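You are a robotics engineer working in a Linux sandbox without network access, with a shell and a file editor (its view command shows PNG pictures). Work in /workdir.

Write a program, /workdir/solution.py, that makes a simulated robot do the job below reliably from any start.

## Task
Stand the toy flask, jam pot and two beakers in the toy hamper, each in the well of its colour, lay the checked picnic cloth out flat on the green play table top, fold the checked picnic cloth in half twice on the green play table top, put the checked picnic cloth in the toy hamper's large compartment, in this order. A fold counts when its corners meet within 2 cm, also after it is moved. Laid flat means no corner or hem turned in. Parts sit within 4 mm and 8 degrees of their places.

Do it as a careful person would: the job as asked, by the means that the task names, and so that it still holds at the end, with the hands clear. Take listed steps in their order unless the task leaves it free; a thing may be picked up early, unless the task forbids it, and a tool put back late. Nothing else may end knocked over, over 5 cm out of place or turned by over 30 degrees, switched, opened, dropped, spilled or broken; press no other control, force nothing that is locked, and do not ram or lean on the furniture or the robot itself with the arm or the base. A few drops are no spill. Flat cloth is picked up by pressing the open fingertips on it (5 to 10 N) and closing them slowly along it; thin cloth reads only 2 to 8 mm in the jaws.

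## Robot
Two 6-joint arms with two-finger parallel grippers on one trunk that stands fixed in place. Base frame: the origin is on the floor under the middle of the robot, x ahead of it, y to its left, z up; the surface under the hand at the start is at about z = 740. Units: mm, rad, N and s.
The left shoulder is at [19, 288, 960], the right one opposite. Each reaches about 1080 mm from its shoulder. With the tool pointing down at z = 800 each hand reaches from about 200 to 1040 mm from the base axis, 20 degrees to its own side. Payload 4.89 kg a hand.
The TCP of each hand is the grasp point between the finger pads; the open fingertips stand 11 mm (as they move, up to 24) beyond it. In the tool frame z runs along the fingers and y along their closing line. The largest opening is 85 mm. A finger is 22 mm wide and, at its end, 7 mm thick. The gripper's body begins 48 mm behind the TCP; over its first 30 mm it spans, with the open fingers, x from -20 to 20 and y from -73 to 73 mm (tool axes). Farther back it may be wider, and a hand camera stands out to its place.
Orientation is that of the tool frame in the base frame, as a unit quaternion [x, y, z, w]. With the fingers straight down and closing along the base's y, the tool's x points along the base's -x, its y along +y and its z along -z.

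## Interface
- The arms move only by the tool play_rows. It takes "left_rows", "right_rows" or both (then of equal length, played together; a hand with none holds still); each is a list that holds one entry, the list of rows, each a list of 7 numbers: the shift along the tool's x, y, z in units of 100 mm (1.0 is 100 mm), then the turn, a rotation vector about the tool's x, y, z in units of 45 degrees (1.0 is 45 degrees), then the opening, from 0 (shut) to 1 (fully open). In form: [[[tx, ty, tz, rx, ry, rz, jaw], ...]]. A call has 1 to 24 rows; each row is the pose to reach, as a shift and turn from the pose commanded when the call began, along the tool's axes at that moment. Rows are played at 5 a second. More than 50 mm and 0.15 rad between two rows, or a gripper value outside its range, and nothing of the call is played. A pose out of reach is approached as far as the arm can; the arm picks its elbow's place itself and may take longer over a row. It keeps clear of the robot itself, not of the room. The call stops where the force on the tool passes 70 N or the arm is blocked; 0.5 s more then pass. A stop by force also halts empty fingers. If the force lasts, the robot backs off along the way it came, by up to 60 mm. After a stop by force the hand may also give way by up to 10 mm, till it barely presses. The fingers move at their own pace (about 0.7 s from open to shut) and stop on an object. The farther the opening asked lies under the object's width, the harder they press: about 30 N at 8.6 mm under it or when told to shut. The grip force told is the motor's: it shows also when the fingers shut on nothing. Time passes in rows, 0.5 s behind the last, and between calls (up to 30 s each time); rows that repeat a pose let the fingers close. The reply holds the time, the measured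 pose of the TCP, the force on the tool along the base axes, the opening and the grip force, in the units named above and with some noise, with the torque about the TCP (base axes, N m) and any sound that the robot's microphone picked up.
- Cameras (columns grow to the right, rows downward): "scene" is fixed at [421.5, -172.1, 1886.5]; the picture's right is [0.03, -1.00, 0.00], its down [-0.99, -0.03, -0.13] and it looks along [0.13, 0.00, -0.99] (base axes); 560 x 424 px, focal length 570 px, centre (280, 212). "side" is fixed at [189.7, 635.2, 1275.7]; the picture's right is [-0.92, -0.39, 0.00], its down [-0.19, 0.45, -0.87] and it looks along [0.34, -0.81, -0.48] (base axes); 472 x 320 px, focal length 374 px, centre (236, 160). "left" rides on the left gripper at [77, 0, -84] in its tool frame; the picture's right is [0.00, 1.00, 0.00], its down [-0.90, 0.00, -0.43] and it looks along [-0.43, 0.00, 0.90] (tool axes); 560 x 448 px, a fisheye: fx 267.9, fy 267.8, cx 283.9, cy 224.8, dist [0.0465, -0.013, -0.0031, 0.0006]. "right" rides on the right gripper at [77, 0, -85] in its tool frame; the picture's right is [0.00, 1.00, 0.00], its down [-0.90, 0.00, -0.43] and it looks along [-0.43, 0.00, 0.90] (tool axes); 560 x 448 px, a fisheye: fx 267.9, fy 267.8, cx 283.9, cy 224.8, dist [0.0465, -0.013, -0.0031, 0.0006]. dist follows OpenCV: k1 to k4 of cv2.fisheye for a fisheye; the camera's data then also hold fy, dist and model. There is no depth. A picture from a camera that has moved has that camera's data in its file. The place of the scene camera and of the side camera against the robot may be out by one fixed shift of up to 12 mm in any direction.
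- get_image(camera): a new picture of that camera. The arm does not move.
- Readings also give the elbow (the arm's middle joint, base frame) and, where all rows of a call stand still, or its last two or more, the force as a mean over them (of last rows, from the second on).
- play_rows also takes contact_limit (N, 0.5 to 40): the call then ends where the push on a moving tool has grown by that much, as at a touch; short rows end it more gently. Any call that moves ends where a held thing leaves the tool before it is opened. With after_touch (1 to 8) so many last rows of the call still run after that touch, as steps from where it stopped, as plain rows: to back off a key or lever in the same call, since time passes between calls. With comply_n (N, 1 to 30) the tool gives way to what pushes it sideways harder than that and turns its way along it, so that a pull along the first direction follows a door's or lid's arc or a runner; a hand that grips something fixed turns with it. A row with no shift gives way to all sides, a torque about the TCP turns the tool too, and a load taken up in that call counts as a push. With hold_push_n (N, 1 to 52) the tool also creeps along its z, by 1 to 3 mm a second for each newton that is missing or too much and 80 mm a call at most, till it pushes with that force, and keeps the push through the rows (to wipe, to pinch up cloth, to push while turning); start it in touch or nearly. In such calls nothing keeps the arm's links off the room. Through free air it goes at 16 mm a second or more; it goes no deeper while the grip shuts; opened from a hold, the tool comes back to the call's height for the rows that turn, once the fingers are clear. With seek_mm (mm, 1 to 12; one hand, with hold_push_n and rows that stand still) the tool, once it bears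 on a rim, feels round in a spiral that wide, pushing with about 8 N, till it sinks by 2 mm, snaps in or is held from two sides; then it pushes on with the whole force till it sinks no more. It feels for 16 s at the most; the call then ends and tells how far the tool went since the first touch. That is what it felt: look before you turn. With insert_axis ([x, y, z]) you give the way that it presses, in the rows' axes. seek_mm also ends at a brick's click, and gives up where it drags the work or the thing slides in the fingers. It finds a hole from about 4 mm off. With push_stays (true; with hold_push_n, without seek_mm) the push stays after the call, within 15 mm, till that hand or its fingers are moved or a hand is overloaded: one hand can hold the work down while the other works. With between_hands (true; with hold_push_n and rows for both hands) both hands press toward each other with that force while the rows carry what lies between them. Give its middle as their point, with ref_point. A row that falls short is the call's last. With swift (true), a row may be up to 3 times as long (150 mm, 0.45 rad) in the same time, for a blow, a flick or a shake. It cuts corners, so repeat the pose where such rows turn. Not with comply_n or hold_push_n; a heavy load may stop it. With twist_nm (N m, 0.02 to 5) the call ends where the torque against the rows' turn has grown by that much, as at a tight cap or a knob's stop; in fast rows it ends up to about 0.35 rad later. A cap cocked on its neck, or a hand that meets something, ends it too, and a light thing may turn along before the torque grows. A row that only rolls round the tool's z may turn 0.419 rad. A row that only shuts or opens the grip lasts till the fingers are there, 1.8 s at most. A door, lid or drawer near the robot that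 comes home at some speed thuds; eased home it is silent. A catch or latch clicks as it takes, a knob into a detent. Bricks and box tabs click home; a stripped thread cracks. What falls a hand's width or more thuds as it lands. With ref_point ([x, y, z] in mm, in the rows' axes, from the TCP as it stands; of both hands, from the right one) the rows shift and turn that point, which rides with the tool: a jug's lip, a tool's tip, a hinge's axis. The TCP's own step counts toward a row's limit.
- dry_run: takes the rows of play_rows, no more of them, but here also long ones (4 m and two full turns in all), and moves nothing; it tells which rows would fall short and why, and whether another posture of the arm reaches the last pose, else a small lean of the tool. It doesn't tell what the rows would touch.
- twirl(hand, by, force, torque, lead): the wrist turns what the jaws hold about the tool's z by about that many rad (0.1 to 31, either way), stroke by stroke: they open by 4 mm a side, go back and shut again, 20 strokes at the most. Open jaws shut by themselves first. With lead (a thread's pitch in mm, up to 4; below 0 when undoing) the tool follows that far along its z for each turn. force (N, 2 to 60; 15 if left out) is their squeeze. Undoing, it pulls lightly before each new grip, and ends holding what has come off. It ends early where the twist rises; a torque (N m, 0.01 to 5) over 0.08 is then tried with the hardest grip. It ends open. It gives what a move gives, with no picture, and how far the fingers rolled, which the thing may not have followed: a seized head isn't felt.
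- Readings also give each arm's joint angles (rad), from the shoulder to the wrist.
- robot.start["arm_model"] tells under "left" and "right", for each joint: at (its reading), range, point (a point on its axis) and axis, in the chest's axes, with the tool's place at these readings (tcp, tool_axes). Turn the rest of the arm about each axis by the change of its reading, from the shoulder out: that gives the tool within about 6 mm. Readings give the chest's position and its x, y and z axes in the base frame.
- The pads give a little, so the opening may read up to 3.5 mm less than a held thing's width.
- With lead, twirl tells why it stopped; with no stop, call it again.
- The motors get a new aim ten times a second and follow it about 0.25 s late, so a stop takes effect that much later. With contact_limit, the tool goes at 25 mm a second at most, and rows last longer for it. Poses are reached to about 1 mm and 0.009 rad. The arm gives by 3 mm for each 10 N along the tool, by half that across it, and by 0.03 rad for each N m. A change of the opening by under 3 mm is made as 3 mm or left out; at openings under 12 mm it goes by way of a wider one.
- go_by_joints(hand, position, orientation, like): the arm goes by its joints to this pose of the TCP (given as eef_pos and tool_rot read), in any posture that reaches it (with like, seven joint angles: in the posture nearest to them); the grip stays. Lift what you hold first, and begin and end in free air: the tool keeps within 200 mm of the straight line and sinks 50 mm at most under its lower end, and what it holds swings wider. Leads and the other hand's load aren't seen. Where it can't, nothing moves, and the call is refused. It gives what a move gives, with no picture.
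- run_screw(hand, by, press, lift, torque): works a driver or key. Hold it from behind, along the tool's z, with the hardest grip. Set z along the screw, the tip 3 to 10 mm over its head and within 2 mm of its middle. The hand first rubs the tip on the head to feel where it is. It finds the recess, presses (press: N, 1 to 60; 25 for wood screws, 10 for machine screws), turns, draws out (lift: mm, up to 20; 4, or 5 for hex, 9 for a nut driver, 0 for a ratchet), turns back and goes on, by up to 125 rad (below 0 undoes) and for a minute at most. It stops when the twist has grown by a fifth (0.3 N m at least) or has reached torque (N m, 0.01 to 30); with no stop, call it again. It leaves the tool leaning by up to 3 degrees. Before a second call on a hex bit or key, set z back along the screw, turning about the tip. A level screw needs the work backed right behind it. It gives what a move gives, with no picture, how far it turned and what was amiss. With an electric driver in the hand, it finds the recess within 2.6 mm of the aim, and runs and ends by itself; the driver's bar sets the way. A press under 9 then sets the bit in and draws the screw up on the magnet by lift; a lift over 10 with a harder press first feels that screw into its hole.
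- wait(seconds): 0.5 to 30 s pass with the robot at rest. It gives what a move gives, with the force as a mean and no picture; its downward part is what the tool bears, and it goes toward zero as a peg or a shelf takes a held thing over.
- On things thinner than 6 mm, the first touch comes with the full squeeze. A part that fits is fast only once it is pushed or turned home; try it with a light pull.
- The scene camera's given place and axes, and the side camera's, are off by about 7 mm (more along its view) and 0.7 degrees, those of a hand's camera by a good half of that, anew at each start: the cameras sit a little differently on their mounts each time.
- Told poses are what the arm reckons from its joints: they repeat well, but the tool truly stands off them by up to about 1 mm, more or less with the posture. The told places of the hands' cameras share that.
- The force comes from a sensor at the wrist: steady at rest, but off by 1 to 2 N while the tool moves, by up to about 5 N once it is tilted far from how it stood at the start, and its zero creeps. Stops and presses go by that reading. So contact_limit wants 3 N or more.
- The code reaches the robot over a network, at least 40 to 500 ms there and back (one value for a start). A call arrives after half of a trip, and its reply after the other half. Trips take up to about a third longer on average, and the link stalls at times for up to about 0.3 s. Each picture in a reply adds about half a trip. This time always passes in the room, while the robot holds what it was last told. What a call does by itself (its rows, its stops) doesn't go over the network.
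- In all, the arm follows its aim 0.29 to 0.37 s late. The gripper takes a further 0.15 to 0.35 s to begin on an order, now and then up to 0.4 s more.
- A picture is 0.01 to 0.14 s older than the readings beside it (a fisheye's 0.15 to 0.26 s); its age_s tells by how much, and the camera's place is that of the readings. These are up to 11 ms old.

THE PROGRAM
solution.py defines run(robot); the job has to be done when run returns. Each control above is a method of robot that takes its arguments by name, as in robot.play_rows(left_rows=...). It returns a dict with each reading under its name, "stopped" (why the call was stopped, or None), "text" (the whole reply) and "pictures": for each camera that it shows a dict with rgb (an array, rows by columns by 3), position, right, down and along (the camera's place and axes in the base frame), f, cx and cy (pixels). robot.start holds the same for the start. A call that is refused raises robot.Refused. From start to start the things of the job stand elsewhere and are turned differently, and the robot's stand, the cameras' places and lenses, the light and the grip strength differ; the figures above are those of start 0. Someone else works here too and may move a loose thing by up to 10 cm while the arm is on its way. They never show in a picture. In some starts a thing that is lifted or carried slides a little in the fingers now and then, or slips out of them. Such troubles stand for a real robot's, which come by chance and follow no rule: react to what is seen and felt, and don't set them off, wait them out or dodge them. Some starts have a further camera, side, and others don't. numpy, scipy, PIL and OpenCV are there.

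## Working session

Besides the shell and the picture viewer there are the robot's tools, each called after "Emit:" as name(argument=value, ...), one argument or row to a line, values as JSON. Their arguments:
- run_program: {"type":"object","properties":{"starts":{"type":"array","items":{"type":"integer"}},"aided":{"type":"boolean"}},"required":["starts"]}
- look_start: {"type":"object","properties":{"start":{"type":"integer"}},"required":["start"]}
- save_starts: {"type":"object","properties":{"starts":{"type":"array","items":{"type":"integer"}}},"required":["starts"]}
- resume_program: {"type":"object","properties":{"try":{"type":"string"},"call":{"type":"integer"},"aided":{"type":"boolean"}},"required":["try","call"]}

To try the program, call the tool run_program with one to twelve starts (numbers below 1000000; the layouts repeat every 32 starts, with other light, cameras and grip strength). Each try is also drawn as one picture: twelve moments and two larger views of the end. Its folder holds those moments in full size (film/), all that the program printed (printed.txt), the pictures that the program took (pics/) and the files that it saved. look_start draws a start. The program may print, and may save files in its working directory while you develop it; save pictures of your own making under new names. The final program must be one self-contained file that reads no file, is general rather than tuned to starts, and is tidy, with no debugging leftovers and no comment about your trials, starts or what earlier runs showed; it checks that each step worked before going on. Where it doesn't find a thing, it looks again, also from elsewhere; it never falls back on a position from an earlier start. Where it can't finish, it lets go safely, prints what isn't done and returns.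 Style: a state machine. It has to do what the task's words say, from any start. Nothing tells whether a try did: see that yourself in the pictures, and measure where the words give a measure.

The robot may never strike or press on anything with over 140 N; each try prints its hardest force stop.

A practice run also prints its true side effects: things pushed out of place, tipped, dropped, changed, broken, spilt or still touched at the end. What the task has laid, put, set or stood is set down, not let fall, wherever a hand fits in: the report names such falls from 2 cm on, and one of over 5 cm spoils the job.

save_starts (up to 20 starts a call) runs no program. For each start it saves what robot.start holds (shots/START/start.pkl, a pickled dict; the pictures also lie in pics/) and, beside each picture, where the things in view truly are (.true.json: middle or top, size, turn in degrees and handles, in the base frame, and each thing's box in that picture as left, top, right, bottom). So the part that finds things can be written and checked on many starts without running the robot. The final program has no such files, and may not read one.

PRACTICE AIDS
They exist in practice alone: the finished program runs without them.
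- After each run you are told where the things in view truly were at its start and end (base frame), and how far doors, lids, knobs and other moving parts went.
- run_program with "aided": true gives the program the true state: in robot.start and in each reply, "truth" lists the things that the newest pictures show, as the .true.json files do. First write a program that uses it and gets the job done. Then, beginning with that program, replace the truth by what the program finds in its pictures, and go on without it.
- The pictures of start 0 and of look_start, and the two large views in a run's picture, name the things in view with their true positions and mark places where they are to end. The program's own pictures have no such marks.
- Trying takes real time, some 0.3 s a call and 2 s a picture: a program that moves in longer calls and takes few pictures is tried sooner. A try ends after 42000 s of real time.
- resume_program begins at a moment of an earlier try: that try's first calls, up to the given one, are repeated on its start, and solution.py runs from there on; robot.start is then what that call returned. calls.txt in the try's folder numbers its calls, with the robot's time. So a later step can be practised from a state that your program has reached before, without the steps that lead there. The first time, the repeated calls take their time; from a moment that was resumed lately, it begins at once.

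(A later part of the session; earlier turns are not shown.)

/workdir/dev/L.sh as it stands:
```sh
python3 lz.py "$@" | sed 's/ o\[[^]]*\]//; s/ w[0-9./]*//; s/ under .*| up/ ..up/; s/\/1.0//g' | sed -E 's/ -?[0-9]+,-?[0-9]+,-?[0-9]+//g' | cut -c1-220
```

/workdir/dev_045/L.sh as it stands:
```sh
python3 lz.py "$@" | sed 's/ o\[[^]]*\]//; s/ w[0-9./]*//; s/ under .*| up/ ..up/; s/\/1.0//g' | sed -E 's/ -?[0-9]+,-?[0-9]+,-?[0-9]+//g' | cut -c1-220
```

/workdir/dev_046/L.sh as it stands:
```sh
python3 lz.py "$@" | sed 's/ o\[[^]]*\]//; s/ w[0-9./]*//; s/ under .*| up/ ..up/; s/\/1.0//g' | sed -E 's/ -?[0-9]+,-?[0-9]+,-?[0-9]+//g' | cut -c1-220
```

Emit:
run_program(
  starts=[252,255,248,172,206,239,169,160,164,130,101,244],
  aided=true,
)

```text
start 252: the program ran to its end; ended at 583 s after 207 calls; force stops 0; side effects: none; picture: runs/046_start252/film.png
truly, at the start (base frame, mm): toy flask middle [389.0, -100.0, 781.0], turned 3.0 degrees; toy beaker middle [649.0, -70.0, 765.0], turned 30.0 degrees; toy beaker middle [652.0, -158.0, 765.0], turned -75.0 degrees; toy jam pot middle [561.0, -93.0, 764.0], turned -145.0 degrees; checked picnic cloth middle [541.0, -323.0, 760.0], its own corners [[472.0, -339.0, 741.0], [469.0, -250.0, 741.0], [511.0, -282.0, 745.0], [604.0, -422.0, 741.0]], 22% lying open; green play table top top [575.0, -185.0, 740.0], turned 90.0 degrees; toy hamper's large compartment top [531.0, 83.0, 744.0], turned 90.0 degrees; toy hamper middle [500.0, 83.0, 755.0], turned -90.0 degrees
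truly, at the end (base frame, mm): toy flask middle [403.0, 155.0, 785.0], turned 9.0 degrees; toy beaker middle [403.0, 107.0, 769.0], turned 33.0 degrees; toy beaker middle [403.0, 60.0, 769.0], turned -77.0 degrees; toy jam pot middle [403.0, 12.0, 768.0], turned -146.0 degrees; checked picnic cloth middle [610.0, -217.0, 741.0], its own corners [[480.0, -375.0, 741.0], [760.0, -336.0, 741.0], [741.0, -60.0, 749.0], [458.0, -80.0, 741.0]], 96% lying open; green play table top top [575.0, -185.0, 740.0], turned 90.0 degrees; toy hamper's large compartment top [532.0, 83.0, 744.0], turned 90.0 degrees

start 255: the program ran to its end; ended at 991 s after 434 calls; force stops 0; side effects: none; picture: runs/046_start255/film.png
truly, at the start (base frame, mm): toy flask middle [591.0, -214.0, 781.0], turned -67.0 degrees; toy beaker middle [801.0, -181.0, 765.0], turned 46.0 degrees; toy beaker middle [519.0, -235.0, 765.0], turned 66.0 degrees; toy jam pot middle [722.0, -238.0, 764.0], turned 176.0 degrees; checked picnic cloth middle [554.0, -455.0, 762.0], its own corners [[477.0, -452.0, 741.0], [514.0, -363.0, 741.0], [535.0, -404.0, 746.0], [553.0, -539.0, 741.0]], 20% lying open; green play table top top [675.0, -285.0, 740.0], turned 90.0 degrees; toy hamper's large compartment top [632.0, -17.0, 744.0], turned 90.0 degrees; toy hamper middle [600.0, -17.0, 755.0], turned -90.0 degrees
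truly, at the end (base frame, mm): toy flask middle [502.0, 57.0, 785.0], turned -67.0 degrees; toy beaker middle [503.0, 8.0, 769.0], turned 48.0 degrees; toy beaker middle [502.0, -40.0, 769.0], turned 65.0 degrees; toy jam pot middle [502.0, -88.0, 768.0], turned 170.0 degrees; checked picnic cloth middle [628.0, -15.0, 747.0], its own corners [[693.0, -85.0, 748.0], [695.0, -84.0, 745.0], [697.0, -85.0, 747.0], [700.0, -83.0, 748.0]], 26% lying open; green play table top top [675.0, -285.0, 740.0], turned 90.0 degrees; toy hamper's large compartment top [631.0, -16.0, 744.0], turned 90.0 degrees; small yellow t-shirt middle [527.0, 470.0, 762.0], its own corners (two of the hem, then the upper outer ends) [[476.0, 447.0, 743.0], [531.0, 476.0, 742.0], [559.0, 408.0, 741.0], [483.0, 585.0, 741.0]], the middle of its top edge [572.0, 505.0, 742.0], 22% lying open

start 248: the program ran to its end; ended at 1158 s after 429 calls; force stops 0; side effects: none; picture: runs/046_start248/film.png
truly, at the start (base frame, mm): toy flask middle [355.0, -280.0, 781.0], turned -99.0 degrees; toy beaker middle [560.0, -306.0, 765.0], turned -76.0 degrees; toy beaker middle [471.0, -333.0, 765.0], turned -63.0 degrees; toy jam pot middle [665.0, -337.0, 764.0], turned 173.0 degrees; checked picnic cloth middle [465.0, -483.0, 762.0], its own corners [[388.0, -485.0, 741.0], [413.0, -385.0, 741.0], [447.0, -454.0, 755.0], [470.0, -566.0, 741.0]], 21% lying open; green play table top top [575.0, -385.0, 740.0], turned 90.0 degrees; toy hamper's large compartment top [532.0, -117.0, 744.0], turned 90.0 degrees; toy hamper middle [500.0, -117.0, 755.0], turned -90.0 degrees
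truly, at the end (base frame, mm): toy flask middle [403.0, -46.0, 785.0], turned -102.0 degrees; toy beaker middle [403.0, -93.0, 769.0], turned -80.0 degrees; toy beaker middle [403.0, -141.0, 769.0], turned -65.0 degrees; toy jam pot middle [404.0, -189.0, 768.0], turned 175.0 degrees; checked picnic cloth middle [520.0, -420.0, 742.0], its own corners [[374.0, -270.0, 744.0], [640.0, -311.0, 741.0], [658.0, -575.0, 744.0], [369.0, -556.0, 746.0]], 96% lying open; green play table top top [575.0, -385.0, 740.0], turned 90.0 degrees; toy hamper's large compartment top [532.0, -117.0, 744.0], turned 90.0 degrees; small yellow t-shirt middle [427.0, 370.0, 762.0], its own corners (two of the hem, then the upper outer ends) [[376.0, 347.0, 743.0], [431.0, 376.0, 742.0], [459.0, 308.0, 741.0], [383.0, 485.0, 741.0]], the middle of its top edge [472.0, 405.0, 742.0], 22% lying open; toy hamper middle [500.0, -117.0, 755.0], turned -90.0 degrees; folded purple t-shirt middle [410.0, 780.0, 750.0], turned -91.0 degrees

start 172: the program ran to its end; ended at 995 s after 410 calls; force stops 0; side effects: none; picture: runs/046_start172/film.png
truly, at the start (base frame, mm): toy flask middle [558.0, -242.0, 781.0], turned 27.0 degrees; toy beaker middle [898.0, -214.0, 765.0], turned 152.0 degrees; toy beaker middle [836.0, -203.0, 765.0], turned -69.0 degrees; toy jam pot middle [698.0, -206.0, 764.0], turned -159.0 degrees; checked picnic cloth middle [706.0, -433.0, 760.0], its own corners [[630.0, -442.0, 741.0], [640.0, -353.0, 741.0], [670.0, -359.0, 742.0], [726.0, -537.0, 741.0]], 23% lying open; green play table top top [775.0, -285.0, 740.0], turned 90.0 degrees; toy hamper's large compartment top [732.0, -17.0, 744.0], turned 90.0 degrees; toy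 hamper middle [700.0, -17.0, 755.0], turned -90.0 degrees
truly, at the end (base frame, mm): toy flask middle [603.0, 54.0, 785.0], turned 28.0 degrees; toy beaker middle [603.0, 6.0, 769.0], turned 114.0 degrees; toy beaker middle [603.0, -42.0, 769.0], turned -64.0 degrees; toy jam pot middle [603.0, -90.0, 768.0], turned -165.0 degrees; checked picnic cloth middle [727.0, -26.0, 747.0], its own corners [[797.0, -93.0, 747.0], [796.0, -95.0, 748.0], [796.0, -98.0, 745.0], [796.0, -90.0, 752.0]], 25% lying open; green play table top top [775.0, -285.0, 740.0], turned 90.0 degrees; toy hamper's large compartment top [732.0, -17.0, 744.0], turned 90.0 degrees; small yellow t-shirt middle [627.0, 470.0, 762.0], its own corners (two of the hem, then the upper outer ends) [[576.0, 447.0, 743.0], [631.0, 476.0, 742.0], [659.0, 408.0, 741.0], [583.0, 585.0, 741.0]], the middle of its top edge [672.0, 505.0, 742.0], 22% lying open

start 206: the program ran to its end; ended at 870 s after 311 calls; force stops 0; side effects: none; picture: runs/046_start206/film.png
truly, at the start (base frame, mm): toy flask middle [778.0, -351.0, 781.0], turned -124.0 degrees; toy beaker middle [708.0, -382.0, 765.0], turned 151.0 degrees; toy beaker middle [571.0, -341.0, 765.0], turned -112.0 degrees; toy jam pot middle [662.0, -319.0, 764.0], turned -85.0 degrees; checked picnic cloth middle [654.0, -569.0, 761.0], its own corners [[583.0, -607.0, 741.0], [551.0, -518.0, 741.0], [624.0, -523.0, 744.0], [755.0, -648.0, 743.0]], 27% lying open; green play table top top [725.0, -435.0, 740.0], turned 90.0 degrees; toy hamper's large compartment top [682.0, -167.0, 744.0], turned 90.0 degrees; toy hamper middle [650.0, -167.0, 755.0], turned -90.0 degrees; small yellow t-shirt middle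 [577.0, 320.0, 762.0], its own corners (two of the hem, then the upper outer ends) [[526.0, 297.0, 743.0], [581.0, 326.0, 742.0], [609.0, 258.0, 741.0], [533.0, 435.0, 741.0]], the middle of its top edge [622.0, 355.0, 742.0], 22% lying open
truly, at the end (base frame, mm): toy flask middle [553.0, -95.0, 785.0], turned -119.0 degrees; toy beaker middle [553.0, -143.0, 769.0], turned 142.0 degrees; toy beaker middle [553.0, -191.0, 769.0], turned -114.0 degrees; toy jam pot middle [552.0, -239.0, 768.0], turned -85.0 degrees; checked picnic cloth middle [680.0, -173.0, 746.0], its own corners [[750.0, -241.0, 746.0], [747.0, -240.0, 748.0], [748.0, -248.0, 745.0], [749.0, -243.0, 745.0]], 27% lying open; green play table top top [725.0, -435.0, 740.0], turned 90.0 degrees; toy hamper's large compartment top [682.0, -167.0, 744.0], turned 90.0 degrees; small yellow t-shirt middle [577.0, 320.0, 762.0], its own corners (two of the hem, then the upper outer ends) [[526.0, 297.0, 743.0], [581.0, 326.0, 742.0], [609.0, 258.0, 741.0], [533.0, 435.0, 741.0]], the middle of its top edge [622.0, 355.0, 742.0], 22% lying open; toy hamper middle [650.0, -167.0, 755.0], turned -90.0 degrees; folded teal t-shirt middle [550.0, 726.0, 771.0], turned -89.0 degrees; folded purple t-shirt middle [560.0, 730.0, 750.0], turned -91.0 degrees

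start 239: the program ran to its end; ended at 615 s after 220 calls; force stops 0; side effects: none; picture: runs/046_start239/film.png
truly, at the start (base frame, mm): toy flask middle [779.0, -179.0, 781.0], turned 133.0 degrees; toy beaker middle [973.0, -121.0, 765.0], turned 107.0 degrees; toy beaker middle [943.0, -181.0, 765.0], turned -150.0 degrees; toy jam pot middle [870.0, -194.0, 764.0], turned -39.0 degrees; checked picnic cloth middle [833.0, -321.0, 759.0], its own corners [[747.0, -332.0, 741.0], [777.0, -233.0, 741.0], [808.0, -249.0, 763.0], [948.0, -388.0, 743.0]], 30% lying open; green play table top top [925.0, -235.0, 740.0], turned 90.0 degrees; toy hamper's large compartment top [881.0, 33.0, 744.0], turned 90.0 degrees; toy hamper middle [850.0, 33.0, 755.0], turned -90.0 degrees
truly, at the end (base frame, mm): toy flask middle [753.0, 105.0, 785.0], turned 136.0 degrees; toy beaker middle [753.0, 57.0, 769.0], turned 156.0 degrees; toy beaker middle [752.0, 9.0, 769.0], turned -97.0 degrees; toy jam pot middle [753.0, -38.0, 768.0], turned -45.0 degrees; checked picnic cloth middle [875.0, 32.0, 746.0], its own corners [[946.0, -41.0, 746.0], [946.0, -35.0, 747.0], [941.0, -35.0, 748.0], [942.0, -38.0, 745.0]], 26% lying open; green play table top top [925.0, -235.0, 740.0], turned 90.0 degrees; toy hamper's large compartment top [881.0, 33.0, 744.0], turned 90.0 degrees; small yellow t-shirt middle [777.0, 520.0, 762.0], its own corners (two of the hem, then the upper outer ends) [[726.0, 497.0, 743.0], [781.0, 526.0, 742.0], [809.0, 458.0, 741.0], [733.0, 635.0, 741.0]], the middle of its top edge [822.0, 555.0, 742.0], 22% lying open

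start 169: the program ran to its end; ended at 1112 s after 424 calls; force stops 0; side effects: none; picture: runs/046_start169/film.png
truly, at the start (base frame, mm): toy flask middle [670.0, -88.0, 781.0], turned -102.0 degrees; toy beaker middle [586.0, -127.0, 765.0], turned -43.0 degrees; toy beaker middle [732.0, -94.0, 765.0], turned -129.0 degrees; toy jam pot middle [867.0, -138.0, 764.0], turned 53.0 degrees; checked picnic cloth middle [725.0, -345.0, 762.0], its own corners [[641.0, -361.0, 741.0], [627.0, -273.0, 741.0], [698.0, -295.0, 741.0], [808.0, -406.0, 741.0]], 25% lying open; green play table top top [775.0, -185.0, 740.0], turned 90.0 degrees; toy hamper's large compartment top [731.0, 83.0, 744.0], turned 90.0 degrees; toy hamper middle [700.0, 83.0, 755.0], turned -90.0 degrees
truly, at the end (base frame, mm): toy flask middle [588.0, 133.0, 785.0], turned -142.0 degrees; toy beaker middle [590.0, 85.0, 769.0], turned -37.0 degrees; toy beaker middle [593.0, 37.0, 769.0], turned -137.0 degrees; toy jam pot middle [595.0, -11.0, 768.0], turned 58.0 degrees; checked picnic cloth middle [651.0, -252.0, 749.0], its own corners [[707.0, -438.0, 767.0], [658.0, -187.0, 747.0], [569.0, -68.0, 741.0], [637.0, -250.0, 746.0]], 37% lying open; green play table top top [775.0, -185.0, 740.0], turned 90.0 degrees; toy hamper's large compartment top [720.0, 67.0, 744.0], turned 93.0 degrees; small yellow t-shirt middle [627.0, 570.0, 762.0], its own corners (two of the hem, then the upper outer ends) [[576.0, 547.0, 743.0], [631.0, 576.0, 742.0], [659.0, 508.0, 741.0], [583.0, 685.0, 741.0]], the middle of its top edge [672.0, 605.0, 742.0], 22% lying open

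start 160: the program ran to its end; ended at 1164 s after 460 calls; force stops 0; side effects: none; picture: runs/046_start160/film.png
truly, at the start (base frame, mm): toy flask middle [512.0, -102.0, 781.0], turned -81.0 degrees; toy beaker middle [659.0, -127.0, 765.0], turned -69.0 degrees; toy beaker middle [632.0, -62.0, 765.0], turned 62.0 degrees; toy jam pot middle [704.0, -64.0, 764.0], turned 19.0 degrees; checked picnic cloth middle [604.0, -351.0, 759.0], its own corners [[525.0, -363.0, 743.0], [530.0, -272.0, 741.0], [571.0, -286.0, 742.0], [663.0, -477.0, 743.0]], 23% lying open; green play table top top [675.0, -185.0, 740.0], turned 90.0 degrees; toy hamper's large compartment top [631.0, 83.0, 744.0], turned 90.0 degrees; toy hamper middle [600.0, 83.0, 755.0], turned -90.0 degrees
truly, at the end (base frame, mm): toy flask middle [503.0, 154.0, 785.0], turned -84.0 degrees; toy beaker middle [502.0, 106.0, 769.0], turned -74.0 degrees; toy beaker middle [502.0, 58.0, 769.0], turned 62.0 degrees; toy jam pot middle [503.0, 10.0, 768.0], turned -1.0 degrees; checked picnic cloth middle [614.0, -216.0, 742.0], its own corners [[480.0, -311.0, 741.0], [482.0, -91.0, 741.0], [758.0, -77.0, 741.0], [748.0, -363.0, 741.0]], 86% lying open; green play table top top [675.0, -185.0, 740.0], turned 90.0 degrees; toy hamper's large compartment top [631.0, 83.0, 744.0], turned 90.0 degrees; small yellow t-shirt middle [527.0, 570.0, 762.0], its own corners (two of the hem, then the upper outer ends) [[476.0, 547.0, 743.0], [531.0, 576.0, 742.0], [559.0, 508.0, 741.0], [483.0, 685.0, 741.0]], the middle of its top edge [572.0, 605.0, 742.0], 22% lying open; toy hamper middle [599.0, 83.0, 755.0], turned -90.0 degrees

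start 164: the program ran to its end; ended at 815 s after 334 calls; force stops 0; side effects: none; picture: runs/046_start164/film.png
truly, at the start (base frame, mm): toy flask middle [645.0, -123.0, 781.0], turned 75.0 degrees; toy beaker middle [862.0, -76.0, 765.0], turned -175.0 degrees; toy beaker middle [986.0, -96.0, 765.0], turned 81.0 degrees; toy jam pot middle [737.0, -74.0, 764.0], turned 153.0 degrees; checked picnic cloth middle [786.0, -278.0, 763.0], its own corners [[710.0, -275.0, 741.0], [727.0, -185.0, 741.0], [747.0, -226.0, 749.0], [875.0, -387.0, 748.0]], 23% lying open; green play table top top [875.0, -185.0, 740.0], turned 90.0 degrees; toy hamper's large compartment top [831.0, 83.0, 744.0], turned 90.0 degrees; toy hamper middle [800.0, 83.0, 755.0], turned -90.0 degrees; small yellow t-shirt middle [727.0, 570.0, 762.0], its own corners (two of the hem, then the upper outer ends) [[676.0, 547.0, 743.0], [731.0, 576.0, 742.0], [759.0, 508.0, 741.0], [683.0, 685.0, 741.0]], the middle of its top edge [772.0, 605.0, 742.0], 22% lying open
truly, at the end (base frame, mm): toy flask middle [698.0, 155.0, 785.0], turned 71.0 degrees; toy beaker middle [699.0, 109.0, 769.0], turned -175.0 degrees; toy beaker middle [701.0, 60.0, 769.0], turned 130.0 degrees; toy jam pot middle [702.0, 11.0, 768.0], turned 159.0 degrees; checked picnic cloth middle [822.0, 74.0, 747.0], its own corners [[893.0, 8.0, 745.0], [879.0, 0.0, 751.0], [896.0, 6.0, 750.0], [892.0, 5.0, 750.0]], 27% lying open; green play table top top [875.0, -185.0, 740.0], turned 90.0 degrees; toy hamper's large compartment top [828.0, 88.0, 744.0], turned 92.0 degrees; small yellow t-shirt middle [727.0, 570.0, 762.0], its own corners (two of the hem, then the upper outer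 ends) [[676.0, 547.0, 743.0], [731.0, 576.0, 742.0], [759.0, 508.0, 741.0], [683.0, 685.0, 741.0]], the middle of its top edge [772.0, 605.0, 742.0], 22% lying open

start 130: the program ran to its end; ended at 1146 s after 419 calls; force stops 0; side effects: none; picture: runs/046_start130/film.png
truly, at the start (base frame, mm): toy flask middle [683.0, -126.0, 781.0], turned 132.0 degrees; toy beaker middle [592.0, -89.0, 765.0], turned 163.0 degrees; toy beaker middle [381.0, -66.0, 765.0], turned 7.0 degrees; toy jam pot middle [479.0, -95.0, 764.0], turned 16.0 degrees; checked picnic cloth middle [496.0, -244.0, 761.0], its own corners [[431.0, -256.0, 741.0], [406.0, -186.0, 741.0], [459.0, -204.0, 774.0], [534.0, -340.0, 741.0]], 20% lying open; green play table top top [575.0, -185.0, 740.0], turned 90.0 degrees; toy hamper's large compartment top [531.0, 83.0, 744.0], turned 90.0 degrees; toy hamper middle [500.0, 83.0, 755.0], turned -90.0 degrees
truly, at the end (base frame, mm): toy flask middle [403.0, 155.0, 785.0], turned 128.0 degrees; toy beaker middle [403.0, 108.0, 769.0], turned 167.0 degrees; toy beaker middle [403.0, 60.0, 769.0], turned 9.0 degrees; toy jam pot middle [403.0, 12.0, 768.0], turned 11.0 degrees; checked picnic cloth middle [705.0, -119.0, 747.0], its own corners [[674.0, -240.0, 748.0], [662.0, -57.0, 762.0], [700.0, -143.0, 741.0], [690.0, -270.0, 753.0]], 40% lying open; green play table top top [575.0, -185.0, 740.0], turned 90.0 degrees; toy hamper's large compartment top [532.0, 84.0, 744.0], turned 90.0 degrees; small yellow t-shirt middle [426.0, 570.0, 762.0], its own corners (two of the hem, then the upper outer ends) [[376.0, 547.0, 743.0], [431.0, 576.0, 742.0], [459.0, 508.0, 741.0], [383.0, 685.0, 741.0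]], the middle of its top edge [472.0, 605.0, 742.0], 22% lying open; toy hamper middle [500.0, 84.0, 755.0], turned -90.0 degrees

start 101: the program ran to its end; ended at 532 s after 238 calls; force stops 0; side effects: none; picture: runs/046_start101/film.png
truly, at the start (base frame, mm): toy flask middle [610.0, -220.0, 781.0], turned 97.0 degrees; toy beaker middle [679.0, -183.0, 765.0], turned -143.0 degrees; toy beaker middle [774.0, -210.0, 765.0], turned -156.0 degrees; toy jam pot middle [841.0, -168.0, 764.0], turned -29.0 degrees; checked picnic cloth middle [818.0, -364.0, 762.0], its own corners [[751.0, -401.0, 741.0], [728.0, -313.0, 741.0], [784.0, -341.0, 744.0], [866.0, -443.0, 741.0]], 21% lying open; green play table top top [825.0, -285.0, 740.0], turned 90.0 degrees; toy hamper's large compartment top [782.0, -17.0, 744.0], turned 90.0 degrees; toy hamper middle [750.0, -17.0, 755.0], turned -90.0 degrees
truly, at the end (base frame, mm): toy flask middle [653.0, 56.0, 785.0], turned 99.0 degrees; toy beaker middle [653.0, 8.0, 769.0], turned -142.0 degrees; toy beaker middle [652.0, -40.0, 769.0], turned -151.0 degrees; toy jam pot middle [653.0, -89.0, 768.0], turned -25.0 degrees; checked picnic cloth middle [778.0, -20.0, 747.0], its own corners [[847.0, -91.0, 749.0], [844.0, -91.0, 752.0], [842.0, -98.0, 746.0], [846.0, -90.0, 747.0]], 26% lying open; green play table top top [825.0, -285.0, 740.0], turned 90.0 degrees; toy hamper's large compartment top [781.0, -15.0, 744.0], turned 90.0 degrees; small yellow t-shirt middle [677.0, 470.0, 762.0], its own corners (two of the hem, then the upper outer ends) [[626.0, 447.0, 743.0], [681.0, 476.0, 742.0], [709.0, 408.0, 741.0], [633.0, 585.0, 741.0]], the middle of its top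 edge [722.0, 505.0, 742.0], 22% lying open

start 244: the program ran to its end; ended at 847 s after 309 calls; force stops 0; side effects: none; picture: runs/046_start244/film.png
truly, at the start (base frame, mm): toy flask middle [853.0, -127.0, 781.0], turned -115.0 degrees; toy beaker middle [651.0, -120.0, 765.0], turned -17.0 degrees; toy beaker middle [762.0, -111.0, 765.0], turned -35.0 degrees; toy jam pot middle [933.0, -57.0, 764.0], turned -91.0 degrees; checked picnic cloth middle [688.0, -284.0, 764.0], its own corners [[614.0, -299.0, 741.0], [612.0, -212.0, 741.0], [645.0, -242.0, 747.0], [797.0, -362.0, 746.0]], 19% lying open; green play table top top [825.0, -185.0, 740.0], turned 90.0 degrees; toy hamper's large compartment top [781.0, 83.0, 744.0], turned 90.0 degrees; toy hamper middle [750.0, 83.0, 755.0], turned -90.0 degrees
truly, at the end (base frame, mm): toy flask middle [652.0, 154.0, 785.0], turned -115.0 degrees; toy beaker middle [653.0, 107.0, 769.0], turned -12.0 degrees; toy beaker middle [653.0, 59.0, 769.0], turned -38.0 degrees; toy jam pot middle [652.0, 10.0, 768.0], turned -24.0 degrees; checked picnic cloth middle [774.0, 72.0, 746.0], its own corners [[848.0, 9.0, 747.0], [843.0, 11.0, 748.0], [846.0, 3.0, 745.0], [845.0, 7.0, 746.0]], 26% lying open; green play table top top [825.0, -185.0, 740.0], turned 90.0 degrees; toy hamper's large compartment top [781.0, 83.0, 744.0], turned 90.0 degrees; small yellow t-shirt middle [676.0, 570.0, 762.0], its own corners (two of the hem, then the upper outer ends) [[626.0, 547.0, 743.0], [681.0, 576.0, 742.0], [709.0, 508.0, 741.0], [633.0, 685.0, 741.0]], the middle of its top edge [722.0, 605.0, 742.0], 22% lying open
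```

```bash
cd /workdir/dev; tail -n 12 ../runs/046_start252/log.txt | cut -c1-330; sh L.sh 046 252 248 169 160 130
```

```text
[207 p54 583s] While letting go: there is no free way for the hands
[207 p54 583s] While trying to see how the cloth lies: there is no free way for the hands
[207 p54 583s] While letting go: there is no free way for the hands
[207 p54 583s] While trying to see how the cloth lies: there is no free way for the hands
[207 p54 583s] While letting go: there is no free way for the hands
[207 p54 583s] While trying to see how the cloth lies: there is no free way for the hands
[207 p54 583s] While letting go: there is no free way for the hands
[207 p54 583s] While trying to see how the cloth lies: there is no free way for the hands
[207 p54 583s] While letting go: there is no free way for the hands
[207 p54 583s] While letting go: there is no free way for the hands
[207 p54 583s] Not done: lay the cloth out flat; fold the cloth in half; fold the cloth in half again; put the cloth in the hamper.
[207 p54 583s] real 2072

--- 252 >p25 .22^66
114s LAY 1  c0.5 @119 >p29 .34^45
167s LAY 3  c0.7 @150 >p33 .39^30
233s LAY 3/0.8 -/0.0  c1.8 @0 str219 >p38 .78^19
311s LAY 0 3/0.6  c1.2 @0 !! the left hand fell short of its pose >p39 .78^19
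330s LAY 0 1/0.3  c2.5 @-74 str201 >p42 .91^16 275 u26 z1 P12 >p43 .95^15 278 u23 z1 P23 >p44 .95^11 287 u22 z3 P-2 >p45 .96^11 287 u20 z1 U1:9 >p46 .96^11 287 u21 z1 U3:21 >p47 .96^12 289 u21 z1 U0:7 >p48 .96^12 290 u21
488s LAY 2 1/0.0  c0.6 @0 str214 >p51 .95^12 288 u11 z9 U3:10 >p53 .96^11 289 u13 z9 U0:6 !! there is no free way for the hands !! there is no free way for the hands !! there is no free way for the hands !! there is no f
583s Not done: lay the cloth out flat; fold the cloth in half; fold the cloth in half again; put the cloth in the hamper.
--- 248 >p25 .21^66
96s LAY 1/0.8  c0.8 @75 >p29 .43^46
144s LAY - -/0.1  c2.4 @0 str181 >p34 .8^32 P-- >p35 .87^30 265 u21 z2 P-1 >p36 .88^28 265 u21 z2 P03 >p37 .9^15 253 u22 z1 P3- >p38 .92^15 254 u20 z1 P10 >p39 .92^15 254 u18 z1 U-:18 >p40 .92^15 253 u19 z1 U-:7 >p41 .94
316s LAY 3 0  c5.9 @-89 >p43 .95^13 288 u26 z3 P32 >p44 .96^13 286 u25 z2 U-:19 >p45 .98^9 290 u22 z5 U-:21 >p46 .98^9 290 u20 z5
403s LAY 2 3  c2.2 @0 >p48 .85^22 246 u24 z6 P-- >p49 .87^18 248 u20 z6 P-- >p50 .88^18 251 u18 z6 P32 >p51 .88^18 245 u17 z7 P32 >p52 .88^18 245 u16 z7 U-:7 >p53 .89^16 243 u12 z8
523s LAY 2 1  c2.1 @15 >p56 .97^9 283 u7 z3 P10 >p58 .98^10 292 u7 z3 U0:7 >p60 .98^10 291 u8 z3 k-13.2 Q24 >p62 .0^8 293 u6 z3 k-8.9
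615s FOLD1 c0.7 @0 >p64 .52^24 d18 S12 b20.0
655s LAY -  c0.8 @75 >p70 .32^30
701s LAY -/0.0  c0.7 @75 >p74 .38^31
756s LAY 2/0.0  c0.9 @150 >p78 .35^36
822s LAY -/0.9  c1.0 @75 >p82 .34^35
866s LAY 2/0.8 -/0.1  c2.7 @-164 str152 >p87 .76^22 P0- >p88 .8^21 250 u12 z8 P2- >p90 .83^19 241 u12 z7 P1- >p92 .85^17 239 u18 z5 P32 >p93 .85^17 242 u18 z8 P0- >p94 .85^16 247 u14 z8
1015s LAY 2 3  c5.5 @-89 >p96 .92^12 283 u22 z6 P03 >p97 .94^9 283 u24 z6 P2- >p98 .94^11 285 u22 z6 P32 >p99 .95^11 286 u22 z6 P10 >p100 .96^9 289 u23 z6 U-:22 >p101 .96^9 289 u24 z6
1158s Not done: lay the cloth out flat; fold the cloth in half; fold the cloth in half again; put the cloth in the hamper.
--- 169 >p25 .25^58
99s LAY -/0.9  c0.7 @119 >p29 .32^43
151s LAY 2/0.8  c1.0 @134 >p33 .4^26
200s LAY 0/0.0 -/0.0  c1.7 @0 str279 >p38 .44^33
254s LAY 1 0/0.0  c1.9 @-90 str215 >p43 .91^19 265 u15 z19 P03 >p44 .95^19 287 u15 z19 U0:12 >p45 .95^19 288 u15 z19 U3:14 >p46 .95^19 287 u8 z19 k12.7 Q24 >p48 .96^18 289 u9 z18 U-:7 >p50 .95^17 284 u8 z17 k17.5 Q24 >p5
414s FOLD1 c0.3 @0 >p54 .49^20 d2 S5 b39.0
452s LAY 2  c0.5 @119 >p60 .48^27
502s LAY 2 -/0.0  c2.7 @0 str224 >p65 .45^28
581s LAY 1 2/0.0  c1.8 @-90 str187 >p70 .86^20 274 u18 z16 P-2 >p71 .89^20 262 u19 z13 P2- >p72 .88^13 266 u17 z13 P21 >p73 .91^14 271 u16 z12 P32 >p74 .91^14 264 u19 z11 U3:18 >p75 .91^19 263 u11 z19 U0:10 >p77 .92^19 2
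757s LAY 0 1  c1.0 @0 >p80 .9^19 257 u16 z19 P03 >p81 .95^15 281 u12 z10 P21 >p83 .96^13 287 u12 z10 U3:11 >p85 .96^18 288 u12 z18 k12. Q24 >p87 .98^18 289 u10 z18 k6.8
855s FOLD1 c0.3 @0 >p89 .51^21 d36 S28x
890s LAY -/0.7  c0.6 @119 >p93 .35^33
938s LAY -  c0.7 @119 >p97 .34^34
996s LAY - -/0.0  c2.0 @0 str223 >p102 .44^20
1057s LAY 2  c0.5 @119 >p106 .37^27
1112s Not done: lay the cloth out flat; fold the cloth in half; fold the cloth in half again; put the cloth in the hamper.
--- 160 >p25 .23^59
104s LAY 1  c0.5 @119 >p29 .41^50
152s LAY -/0.8 -/0.0  c1.6 @0 str146 >p34 .49^33
228s LAY 0 1/0.0  c2.1 @-90 str199 >p39 .91^29 262 u23 z4 P-3 >p40 .96^8 283 u18 z3 P2- >p41 .97^7 290 u17 z4 U1:17 >p42 .98^8 291 u18 z4
350s LAY 2 3  c0.5 @0 >p44 .94^14 286 u16 z1 P03 >p45 .97^12 285 u14 z1 U1:14 >p46 .98^8 288 u16 z1
425s LAY 3 0  c4.1 @-91 >p48 .93^20 277 u13 z4 P32 >p50 .96^11 285 u13 z4 P10 >p52 .97^10 289 u7 z4 U0:7 >p54 .97^10 289 u8 z4 U1:6 >p56 .97^10 289 u7 z4 k-5.2
528s FOLD1 c0.3 @-1 >p58 .5^12 d9 S8 b7.0 sl >p61 .51^11 d9 S8 sl >p63 .51^10 d11 S8
    ..up p69 0 ^144 | down p71 [2.0, 2.0] ^26 >p74 .24^24 d4 S14 b7.0 sl >p77 .26^24 d5 S13 sl >p79 .25^10 d4 S12
    under p83 [62.0, 62.4] ^11 | shut p85 [4.3, 5.5] ^18 | down p87 [4.3, 2.3] ^34
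748s END open 0.28 top 22 [0.84, 0.72, 0.73, 0.76] share 0.26 [141. 156. 147. 144.] unev 11.7 [-2.5 -0.4] d5 S23 b4.0 >p90 .28^22
754s LAY -  c0.4 @149 !! the cloth has been moved >p92 .28^18
768s LAY -  c0.5 @149 >p97 .28^44
817s LAY -/0.8  c0.6 @149 >p101 .4^31
867s LAY - -/0.0  c1.2 @0 str194 >p106 .43^34
932s LAY 2  c0.5 @149 >p110 .31^38
977s LAY 3  c0.6 @119 >p114 .53^32
1037s LAY 3/0.9 -/0.0  c1.1 @0 str242 >p119 .77^23
1099s LAY 2 3/0.8  c1.2 @0 >p121 .85^20 259 u23 z1 P1- >p122 .86^21 261 u22 z1
1164s Not done: lay the cloth out flat; fold the cloth in half; fold the cloth in half again; put the cloth in the hamper.
--- 130 >p25 .2^56
104s LAY 1/0.7  c0.6 @135 >p29 .34^32
154s LAY 3  c0.6 @150 >p33 .44^40
215s LAY 3/0.4 -/0.0  c1.5 @0 str239 >p38 .81^25 218 u29 z7 P-- >p39 .82^23 293 u80 z6
308s LAY 0 3  c0.9 @0 !! the left hand fell short of its pose >p40 .82^23 292 u80 z6
328s LAY 0 3  c0.8 @0 !! the left hand fell short of its pose >p41 .82^23 292 u82 z6
347s LAY 3 -/0.2  c2.2 @0 str224 >p44 .83^32 244 u28 z6 P-- >p45 .84^21 225 u27 z5 P-- >p46 .84^20 228 u29 z6
446s LAY 0 3  c0.8 @0 >p48 .93^13 281 u27 z8 P23 >p49 .94^13 288 u23 z6 P12 >p50 .94^13 289 u23 z6 P30 >p51 .96^11 287 u10 z7 U3:9 >p53 .96^10 289 u8 z7 k4.6
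548s FOLD1 c0.3 @0 >p55 .49^15 d5 S11 b14.0
588s LAY 3  c0.6 @150 >p61 .28^31
639s LAY 1 2/0.7  c1.5 @0 str169 >p66 .56^36
708s LAY 1 0  c4.2 @-74 >p70 .93^13 275 u10 z13 P12 >p72 .93^12 279 u11 z9 P12 >p74 .94^12 283 u10 z9 P01 >p76 .95^10 285 u7 z9
813s LAY 3 2  c0.6 @0 >p79 .91^22 278 u18 z9 P23 >p80 .95^15 286 u14 z15 P23 >p82 .97^9 290 u4 z9 k4.4
900s FOLD1 c0.3 @0 >p84 .49^20 d8 S18 b14.0
942s LAY 0  c0.4 @135 >p90 .27^40
992s LAY -/0.8  c0.5 @75 >p94 .34^40
1038s LAY 2  c0.7 @150 >p98 .38^38
1094s LAY -  c0.5 @90 >p102 .4^28
1145s Not done: lay the cloth out flat; fold the cloth in half; fold the cloth in half again; put the cloth in the hamper.
```

```bash
cd /workdir/dev; sed -i 's/cut -c1-220/cut -c1-330/' L.sh; sh L.sh 046 255 172 206 239 164 101 244 | grep -E "^---| k-?[0-9]|FOLD1|up p|under|END|!!" | sed -E 's/.*( >p[0-9]+ [^>]* k-?[0-9.]+ Q)/..\1/; s/^[0-9]+s LAY.*( >p[0-9]+ [^>]* k-?[0-9.]+$)/..\1/' | cut -c1-200; grep -v "While trying to see\|While letting" ../runs/046_start252/log.txt | tail -n 8 | cut -c1-300; grep -h -B3 "fell short" ../runs/046_start*/log.txt | grep -E "  ! " | cut -c1-300
```

```text
--- 255 >p25 .2^68
.. >p38 .97^15 288 u6 z1 k-8.8 Q24 >p40 .97^13 289 u6 z1 k4.4
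255s FOLD1 c0.5 @0 >p42 .51^11 d4 S5 b9.0 sl >p45 .51^15 d8 S14 sl >p47 .53^13 d6 S13 sl >p49 .51^9 d5 S12
    ..up p55 0 ^134 | down p57 [2.1, 2.1] ^25 >p60 .27^25 d4 S15 b8.6 d4 S8x
.. >p90 .97^9 287 u6 z3 k12.3 Q24 >p92 .98^8 289 u7 z3 U0:6 >p94 .98^8 290 u7 z3 k7.
779s FOLD1 c0.5 @0 >p96 .5^13 d3 S10 b9.0 sl >p99 .51^10 d3 S8 sl >p101 .49^10 d2 S8
    ..up p107 0 ^138 | down p109 [2.1, 2.1] ^23 >p112 .26^18 d2 S6 b5.0 sl >p115 .27^18 d3 S6 sl >p117 .26^9 d2 S6
    under p121 [62.3, 51.1] ^9 | shut p123 [3.2, 6.1] ^19 | down p125 [2.9, 5.5] ^35
985s END open 0.26 top 17 [0.84, 0.82, 0.81, 0.86] share 0.25 [146. 143. 143. 142.] unev 3.7 [-6.4  3. ] d5 S7 b2.0
--- 172 >p27 .23^58
.. >p60 .98^9 291 u6 z8 k15.6 Q24 >p62 .99^8 293 u5 z8 k5.8
531s FOLD1 c0.5 @0 >p64 .49^13 d5 S10 b10.0 sl >p67 .51^22 d55 S20x
.. >p83 .96^10 285 u7 z6 k1.8
772s FOLD1 c0.5 @0 >p85 .51^15 d3 S7 b6.0 sl >p88 .49^14 d2 S9 sl >p90 .49^14 d3 S14
    ..up p96 0 ^141 | down p98 [2.0, 2.0] ^26 >p101 .25^23 d5 S9 b4.1 sl >p104 .26^23 d5 S8 sl >p106 .26^13 d3 S8
    under p110 [62.1, 51.3] ^13 | shut p112 [2.9, 3.5] ^26 | down p114 [2.9, 4.1] ^39
988s END open 0.25 top 26 [0.88, 0.79, 0.72, 0.87] share 0.25 [145. 140. 146. 142.] unev 4.7 [-7.7 -4. ] d6 S11 b4.0
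--- 206 >p25 .27^59
.. >p60 .98^7 295 u8 z6 k4.5
582s FOLD1 c2.5 @0 >p62 .51^14 d2 S13 b9.0 sl >p65 .5^13 d5 S12 sl >p67 .49^9 d2 S14
    ..up p73 50 ^138 | down p75 [1.9, 1.9] ^29 >p78 .26^13 d4 S7 b4.0 sl >p81 .26^13 d5 S7 sl >p83 .24^10 d4 S7
    under p87 [62.4, 51.2] ^10 | shut p89 [5.8, 4.8] ^17 | down p91 [5.8, 4.8] ^35
862s END open 0.27 top 17 [0.88, 0.8, 0.69, 0.88] share 0.25 [145. 146. 143. 148.] unev 6.3 [-5.  -3.5] d5 S9 b2.0
--- 239 >p25 .3^65
.. >p39 .98^10 291 u6 z9 k3.5
316s FOLD1 c1.4 @0 >p41 .5^19 d1 S7 b10.0 sl >p44 .51^19 d1 S9 sl >p46 .5^19 d2 S8
    ..up p52 50 ^137 | down p54 [1.9, 1.9] ^24 >p57 .26^15 d5 S10 b4.0 sl >p60 .27^16 d5 S10 sl >p62 .26^17 d4 S10
    under p66 [62.3, 62.3] ^17 | shut p68 [3.1, 6.8] ^20 | down p70 [2.8, 5.9] ^35
606s END open 0.26 top 16 [0.91, 0.83, 0.82, 0.98] share 0.25 [149. 144. 143. 145.] unev 5.5 [-9.2  1. ] d4 S8 b3.0
--- 164 >p25 .23^76
.. >p63 .97^8 289 u6 z4 k10.4 Q24 >p65 .98^8 288 u6 z3 k9.9
579s FOLD1 c0.4 @0 >p67 .5^12 d11 S9 b8.0 sl >p70 .53^12 d4 S7 sl >p72 .52^9 d5 S7
    ..up p78 0 ^143 | down p80 [2.0, 2.0] ^26 >p83 .26^24 d9 S9 b4.0 sl >p86 .26^24 d10 S8 sl >p88 .25^13 d17 S10
    under p92 [62.0, 62.4] ^13 | shut p94 [3.2, 3.2] ^25 | down p96 [3.2, 3.2] ^40
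808s END open 0.27 top 23 [0.79, 0.82, 0.77, 0.93] share 0.25 [146. 148. 140. 144.] unev 4.1 [-7.6 -8.1] d27 S18 b3.0
--- 101 >p25 .21^63
.. >p43 .96^12 285 u8 z4 k2.9
300s FOLD1 c0.5 @0 >p45 .5^12 d1 S7 b7.0 sl >p48 .51^22 d25 S21 sl >p50 .52^15 d19 S14
    ..up p56 0 ^142 | down p58 [2.1, 2.1] ^26 >p61 .26^15 d4 S13 b4.0 sl >p64 .27^15 d5 S13 sl >p66 .26^10 d3 S12
    under p70 [62.1, 51.3] ^10 | shut p72 [6.0, 7.2] ^18 | down p74 [2.7, 6.9] ^38
526s END open 0.26 top 19 [0.87, 0.84, 0.71, 0.88] share 0.26 [145. 150. 143. 147.] unev 4.3 [-5.8 -0.5] d5 S9 b2.0
--- 244 >p25 .19^80
.. >p57 .96^8 284 u7 z7 k-9.1 Q24 >p59 .96^8 287 u6 z7 k-7.2
589s FOLD1 c0.3 @0 >p61 .51^12 d2 S9 b8.0 sl >p64 .51^11 d7 S9 sl >p66 .5^11 d3 S11
    ..up p72 0 ^138 | down p74 [2.4, 2.0] ^26 >p77 .26^11 d6 S10 b5.0 sl >p80 .26^11 d4 S9 sl >p82 .26^10 d2 S10
    under p86 [62.4, 62.4] ^10 | shut p88 [3.6, 6.4] ^20 | down p90 [3.2, 4.8] ^40
838s END open 0.26 top 14 [0.86, 0.85, 0.74, 0.9] share 0.25 [144. 144. 145. 143.] unev 4.1 [-10.6  -6.8] d7 S9 b4.0
[194 p51 547s] SEE 483,-376,1 760,-336,1 741,-60,9 466,-82,1 open 0.95 top 12 share 1.01 True [297. 288. 291. 288.] unev 11.4
[194 p51 547s] == UNCURL
[198 p52 558s] swept 3 10 [(1.1, 0.0)]
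[201 p53 564s] SEE 481,-375,1 760,-336,1 741,-60,9 458,-80,1 open 0.96 top 11 share 1.02 True [297. 289. 291. 290.] unev 12.6
[201 p53 564s] == UNCURL
[205 p54 578s] swept 0 6 [(1.0, 0.0)]
[207 p54 583s] Not done: lay the cloth out flat; fold the cloth in half; fold the cloth in half again; put the cloth in the hamper.
[207 p54 583s] real 2072
[133 p39 320s]   ! 46.5 46.5 ['left hand out of reach, approached as far as the arm can: row 12 (row 12: the arm would meet the other arm; sh']
[138 p40 340s]   ! 46.5 46.5 ['left hand out of reach, approached as far as the arm can: row 12 (row 12: the arm would meet the other arm; sh']
[121 p38 323s]   ! 45.9 46.2 ['left hand out of reach, approached as far as the arm can: row 8 (row 8: the arm would meet the other arm; shor']
```

```bash
cd /workdir/dev; sed -n 135,309p p1_base.py
```

```text
# ---------------------------------------------------------------------------------------- the arms

class Pose:
    """A hand's pose and opening, or an array of them.

    With no lean the fingers point down and close across the heading yaw. The lean is a level vector: the way
    that the fingers are swung and the angle of that swing.
    """

    def __init__(self, tip, yaw, lean=(0.0, 0.0), opening=FULL_OPENING):
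        columns = [*np.moveaxis(np.asarray(tip, float), -1, 0), yaw, *np.moveaxis(np.asarray(lean), -1, 0), opening]
        self.numbers = np.stack(np.broadcast_arrays(*columns), axis=-1)
        self.tip, self.yaw, self.lean, self.opening = self.split(self.numbers)

    @staticmethod
    def split(numbers):
        return numbers[..., :3], numbers[..., 3], numbers[..., 4:6], numbers[..., 6]

    def __getitem__(self, index):
        return Pose(*self.split(self.numbers[index]))

    def but(self, **changes):
        return Pose(**{"tip": self.tip, "yaw": self.yaw, "lean": self.lean, "opening": self.opening, **changes})

    def shifted(self, shift):
        return self.but(tip=self.tip + shift)

    @cached_property
    def rot(self):
        ahead = heading(self.yaw)
        upright = np.stack([at(-ahead, 0.0), at(left_of(ahead), 0.0), at(0 * ahead, -1.0)], axis=-1)
        return turn(at(-left_of(self.lean), 0.0)) @ upright

    @property
    def lower_fingertip(self):
        drawn_back = 13 * (self.opening / FULL_OPENING) ** 2
        return self.tip + self.rot @ (0.0, -np.sign(self.rot[2, 1]) * self.opening / 2, -drawn_back)


PARKED = {LEFT: Pose((500, 440, 980), -0.6), RIGHT: Pose((520, -370, 1000), 0.3)}


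def shifted(station, shifts):
    return {hand: pose.shifted(shifts[hand]) for hand, pose in station.items()}


def path_through(poses, stations, step):
    """Row by row, the poses by hand that lead straight from each station to the next."""
    rows = {hand: [] for hand in poses}
    for station in stations:
        goals = {hand: station.get(hand, pose) for hand, pose in poses.items()}
        shift, swing, lean, _ = Pose.split(np.array([goals[hand].numbers - poses[hand].numbers for hand in poses]))
        count = int(np.ceil(max(1.0, *(norm(shift) / step), *((np.abs(swing) + norm(lean)) / 0.13))))
        for hand, goal in goals.items():
            rows[hand].append(np.linspace(poses[hand].but(opening=goal.opening).numbers, goal.numbers, count + 1)[1:])
        poses = goals
    return {hand: Pose(*Pose.split(np.vstack(rows[hand]))) for hand in poses}


class Posture:
    """Where an arm's links are when its hand has a given pose, as a chain of balls."""

    # Finger balls: distance behind the tip, offset when shut, and offset for each mm of opening
    FINGERS = ((14, 3, 0.5), (58, 22, 0.35), (87, 42, 0.12))
    RADII = np.array([13, 13, 18, 18, 23, 23, 24, 25, 40, 42, 46, 52, 50, 52, 50, 56, 48, 46, 50, 66,
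                      100, 80, 80, 75, 105], float)
    FINGERTIPS, HAND, HAND_AND_WRIST = 4, 11, 16

    def __init__(self, hand, pose):
        base, tip = ARM_BASE[hand], pose.tip
        across, closing, along = np.moveaxis(pose.rot, -1, 0)
        centre = tip - WRIST_TO_TIP * along
        distance = np.maximum(norm((centre - base)[..., :2]), WRIST_OFFSET + 1)
        angle = bearing(centre - base) + SIDE[hand] * np.arcsin(WRIST_OFFSET / distance)
        out, inward = at(heading(angle), 0.0), at(-SIDE[hand] * left_of(heading(angle)), 0.0)

        def raised(line):
            return unit(UP * np.sum(line * out, axis=-1, keepdims=True) - out * line[..., 2:])

        link = raised(along)
        second = centre - WRIST_LINK * link
        first = second - WRIST_OFFSET * inward
        stretch, line = norm(first - base), unit(first - base)
        reach = np.minimum((UPPER_ARM ** 2 - FOREARM ** 2 + stretch ** 2) / (2 * stretch), UPPER_ARM)[..., None]
        elbow = base + reach * line + np.sqrt(UPPER_ARM ** 2 - reach ** 2) * raised(line)
        roll = np.arctan2(np.sum(link * closing, axis=-1), -np.sum(link * across, axis=-1))
        roll = angle - pose.yaw + wrap(roll - angle + pose.yaw)
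        self.slack = np.min([stretch - SHORTEST_STRETCH, LONGEST_STRETCH - stretch, 100 * (WIDEST_ROLL - np.abs(roll)),
                             300 * (0.92 - np.abs(np.sum(along * inward, axis=-1)))], axis=0)
        self.balls = np.stack([
            *(tip - back * along + way * (shut + gain * pose.opening[..., None]) * closing
              for back, shut, gain in self.FINGERS for way in (1, -1)),
            tip + pose.rot @ CAMERA_MOUNT, tip + 50 * across - 138 * along,
            *(tip - back * along for back in (112, 160, 210)),
            centre, (centre + second) / 2, second, (first + second) / 2, first,
            *(first + (elbow - first) * part for part in (0.25, 0.5, 0.75, 1.0)),
            *(elbow + WRIST_OFFSET * inward + (base - elbow) * part for part in (0.0, 0.25, 0.5, 0.75, 1.0)),
        ], axis=-2)


def gap_between(balls, others, first=0):
    """The room between two arms, from that ball on."""
    distances = norm(balls[..., first:, None, :] - others[..., None, first:, :])
    return np.min(distances - Posture.RADII[first:, None] - Posture.RADII[first:], axis=(-2, -1))


class Arms:
    """The robot's controls in terms of poses in the base frame."""

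    ROWS_IN_A_CALL = 24

    def __init__(self, robot):
        self.robot = robot
        self.readings = dict(robot.start)
        self.asked = {hand: min(self.width(hand), FULL_OPENING) for hand in HANDS}
        self.mount_error = np.zeros(6)

    def rot(self, hand):
        return Rotation.from_quat(self.readings[hand + "_tool_rot"]).as_matrix()

    def tcp(self, hand):
        return np.array(self.readings[hand + "_eef_pos"], float)

    def width(self, hand):
        return float(self.readings[hand + "_width"])

    def pose(self, hand):
        rot, joints = self.rot(hand), self.readings[hand + "_joint angles"]
        lean = unit(rot[:2, 2]) * np.arccos(np.clip(-rot[2, 2], -1, 1))
        yaw, rough_yaw = bearing(-turn(at(left_of(lean), 0.0)) @ rot[:, 0]), SIDE[hand] * (joints[-1] - joints[0])
        return Pose(self.tcp(hand) + TIP * rot[:, 2], rough_yaw + wrap(yaw - rough_yaw), lean, self.asked[hand])

    def poses(self, hands=HANDS):
        return {hand: self.pose(hand) for hand in hands}

    def look(self, camera=RIGHT):
        picture = self.robot.get_image(camera=camera)["pictures"][camera]
        return View(picture, self.mount_error if camera == RIGHT else np.zeros(6))

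    def move(self, *stations, step=42.0, hold=0, **options):
        """Goes through the stations, each a Pose by hand, and stays for so many rows; tells of a touch."""
        poses = self.poses([hand for hand in HANDS if any(hand in station for station in stations)])
        path = path_through(poses, [*stations, *[{}] * hold], step)
        for first in range(0, len(next(iter(path.values())).tip), self.ROWS_IN_A_CALL):
            if first and "hold_push_n" in options:
                path = {hand: rows.shifted((self.pose(hand).tip - rows.tip[first - 1]) * UP) for hand, rows in path.items()}
            if self.play({hand: rows[first:first + self.ROWS_IN_A_CALL] for hand, rows in path.items()}, options):
                return True
        return False

    def play(self, path, options):
        try:
            reply = self.robot.play_rows(**{hand + "_rows": [self.rows(hand, path[hand])] for hand in path}, **options)
        except self.robot.Refused as refusal:
            raise Trouble(f"a move was refused: {refusal}") from refusal
        self.readings.update(reply)
        self.asked.update({hand: float(rows.opening[-1]) for hand, rows in path.items()})
        why = reply["stopped"]
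        if why and "contact_limit" in options and "as was asked" in why:
            return True
        if why:
            raise Trouble(why)
        for hand, rows in path.items():
            off = norm(self.pose(hand).tip - rows.tip[-1]) + 150 * np.linalg.norm(self.rot(hand) - rows.rot[-1])
            if off > 14 and "hold_push_n" not in options:
                raise Trouble(f"the {hand} hand fell short of its pose")
        return False

    def rows(self, hand, poses):
        rot = self.rot(hand)
        shifts = (poses.tip - TIP * poses.rot[..., 2] - self.tcp(hand)) @ rot
        turns = Rotation.from_matrix(rot.T @ poses.rot).as_rotvec()
        return np.column_stack([shifts / 100, turns / (np.pi / 4), poses.opening / FULL_OPENING]).round(5).tolist()
```

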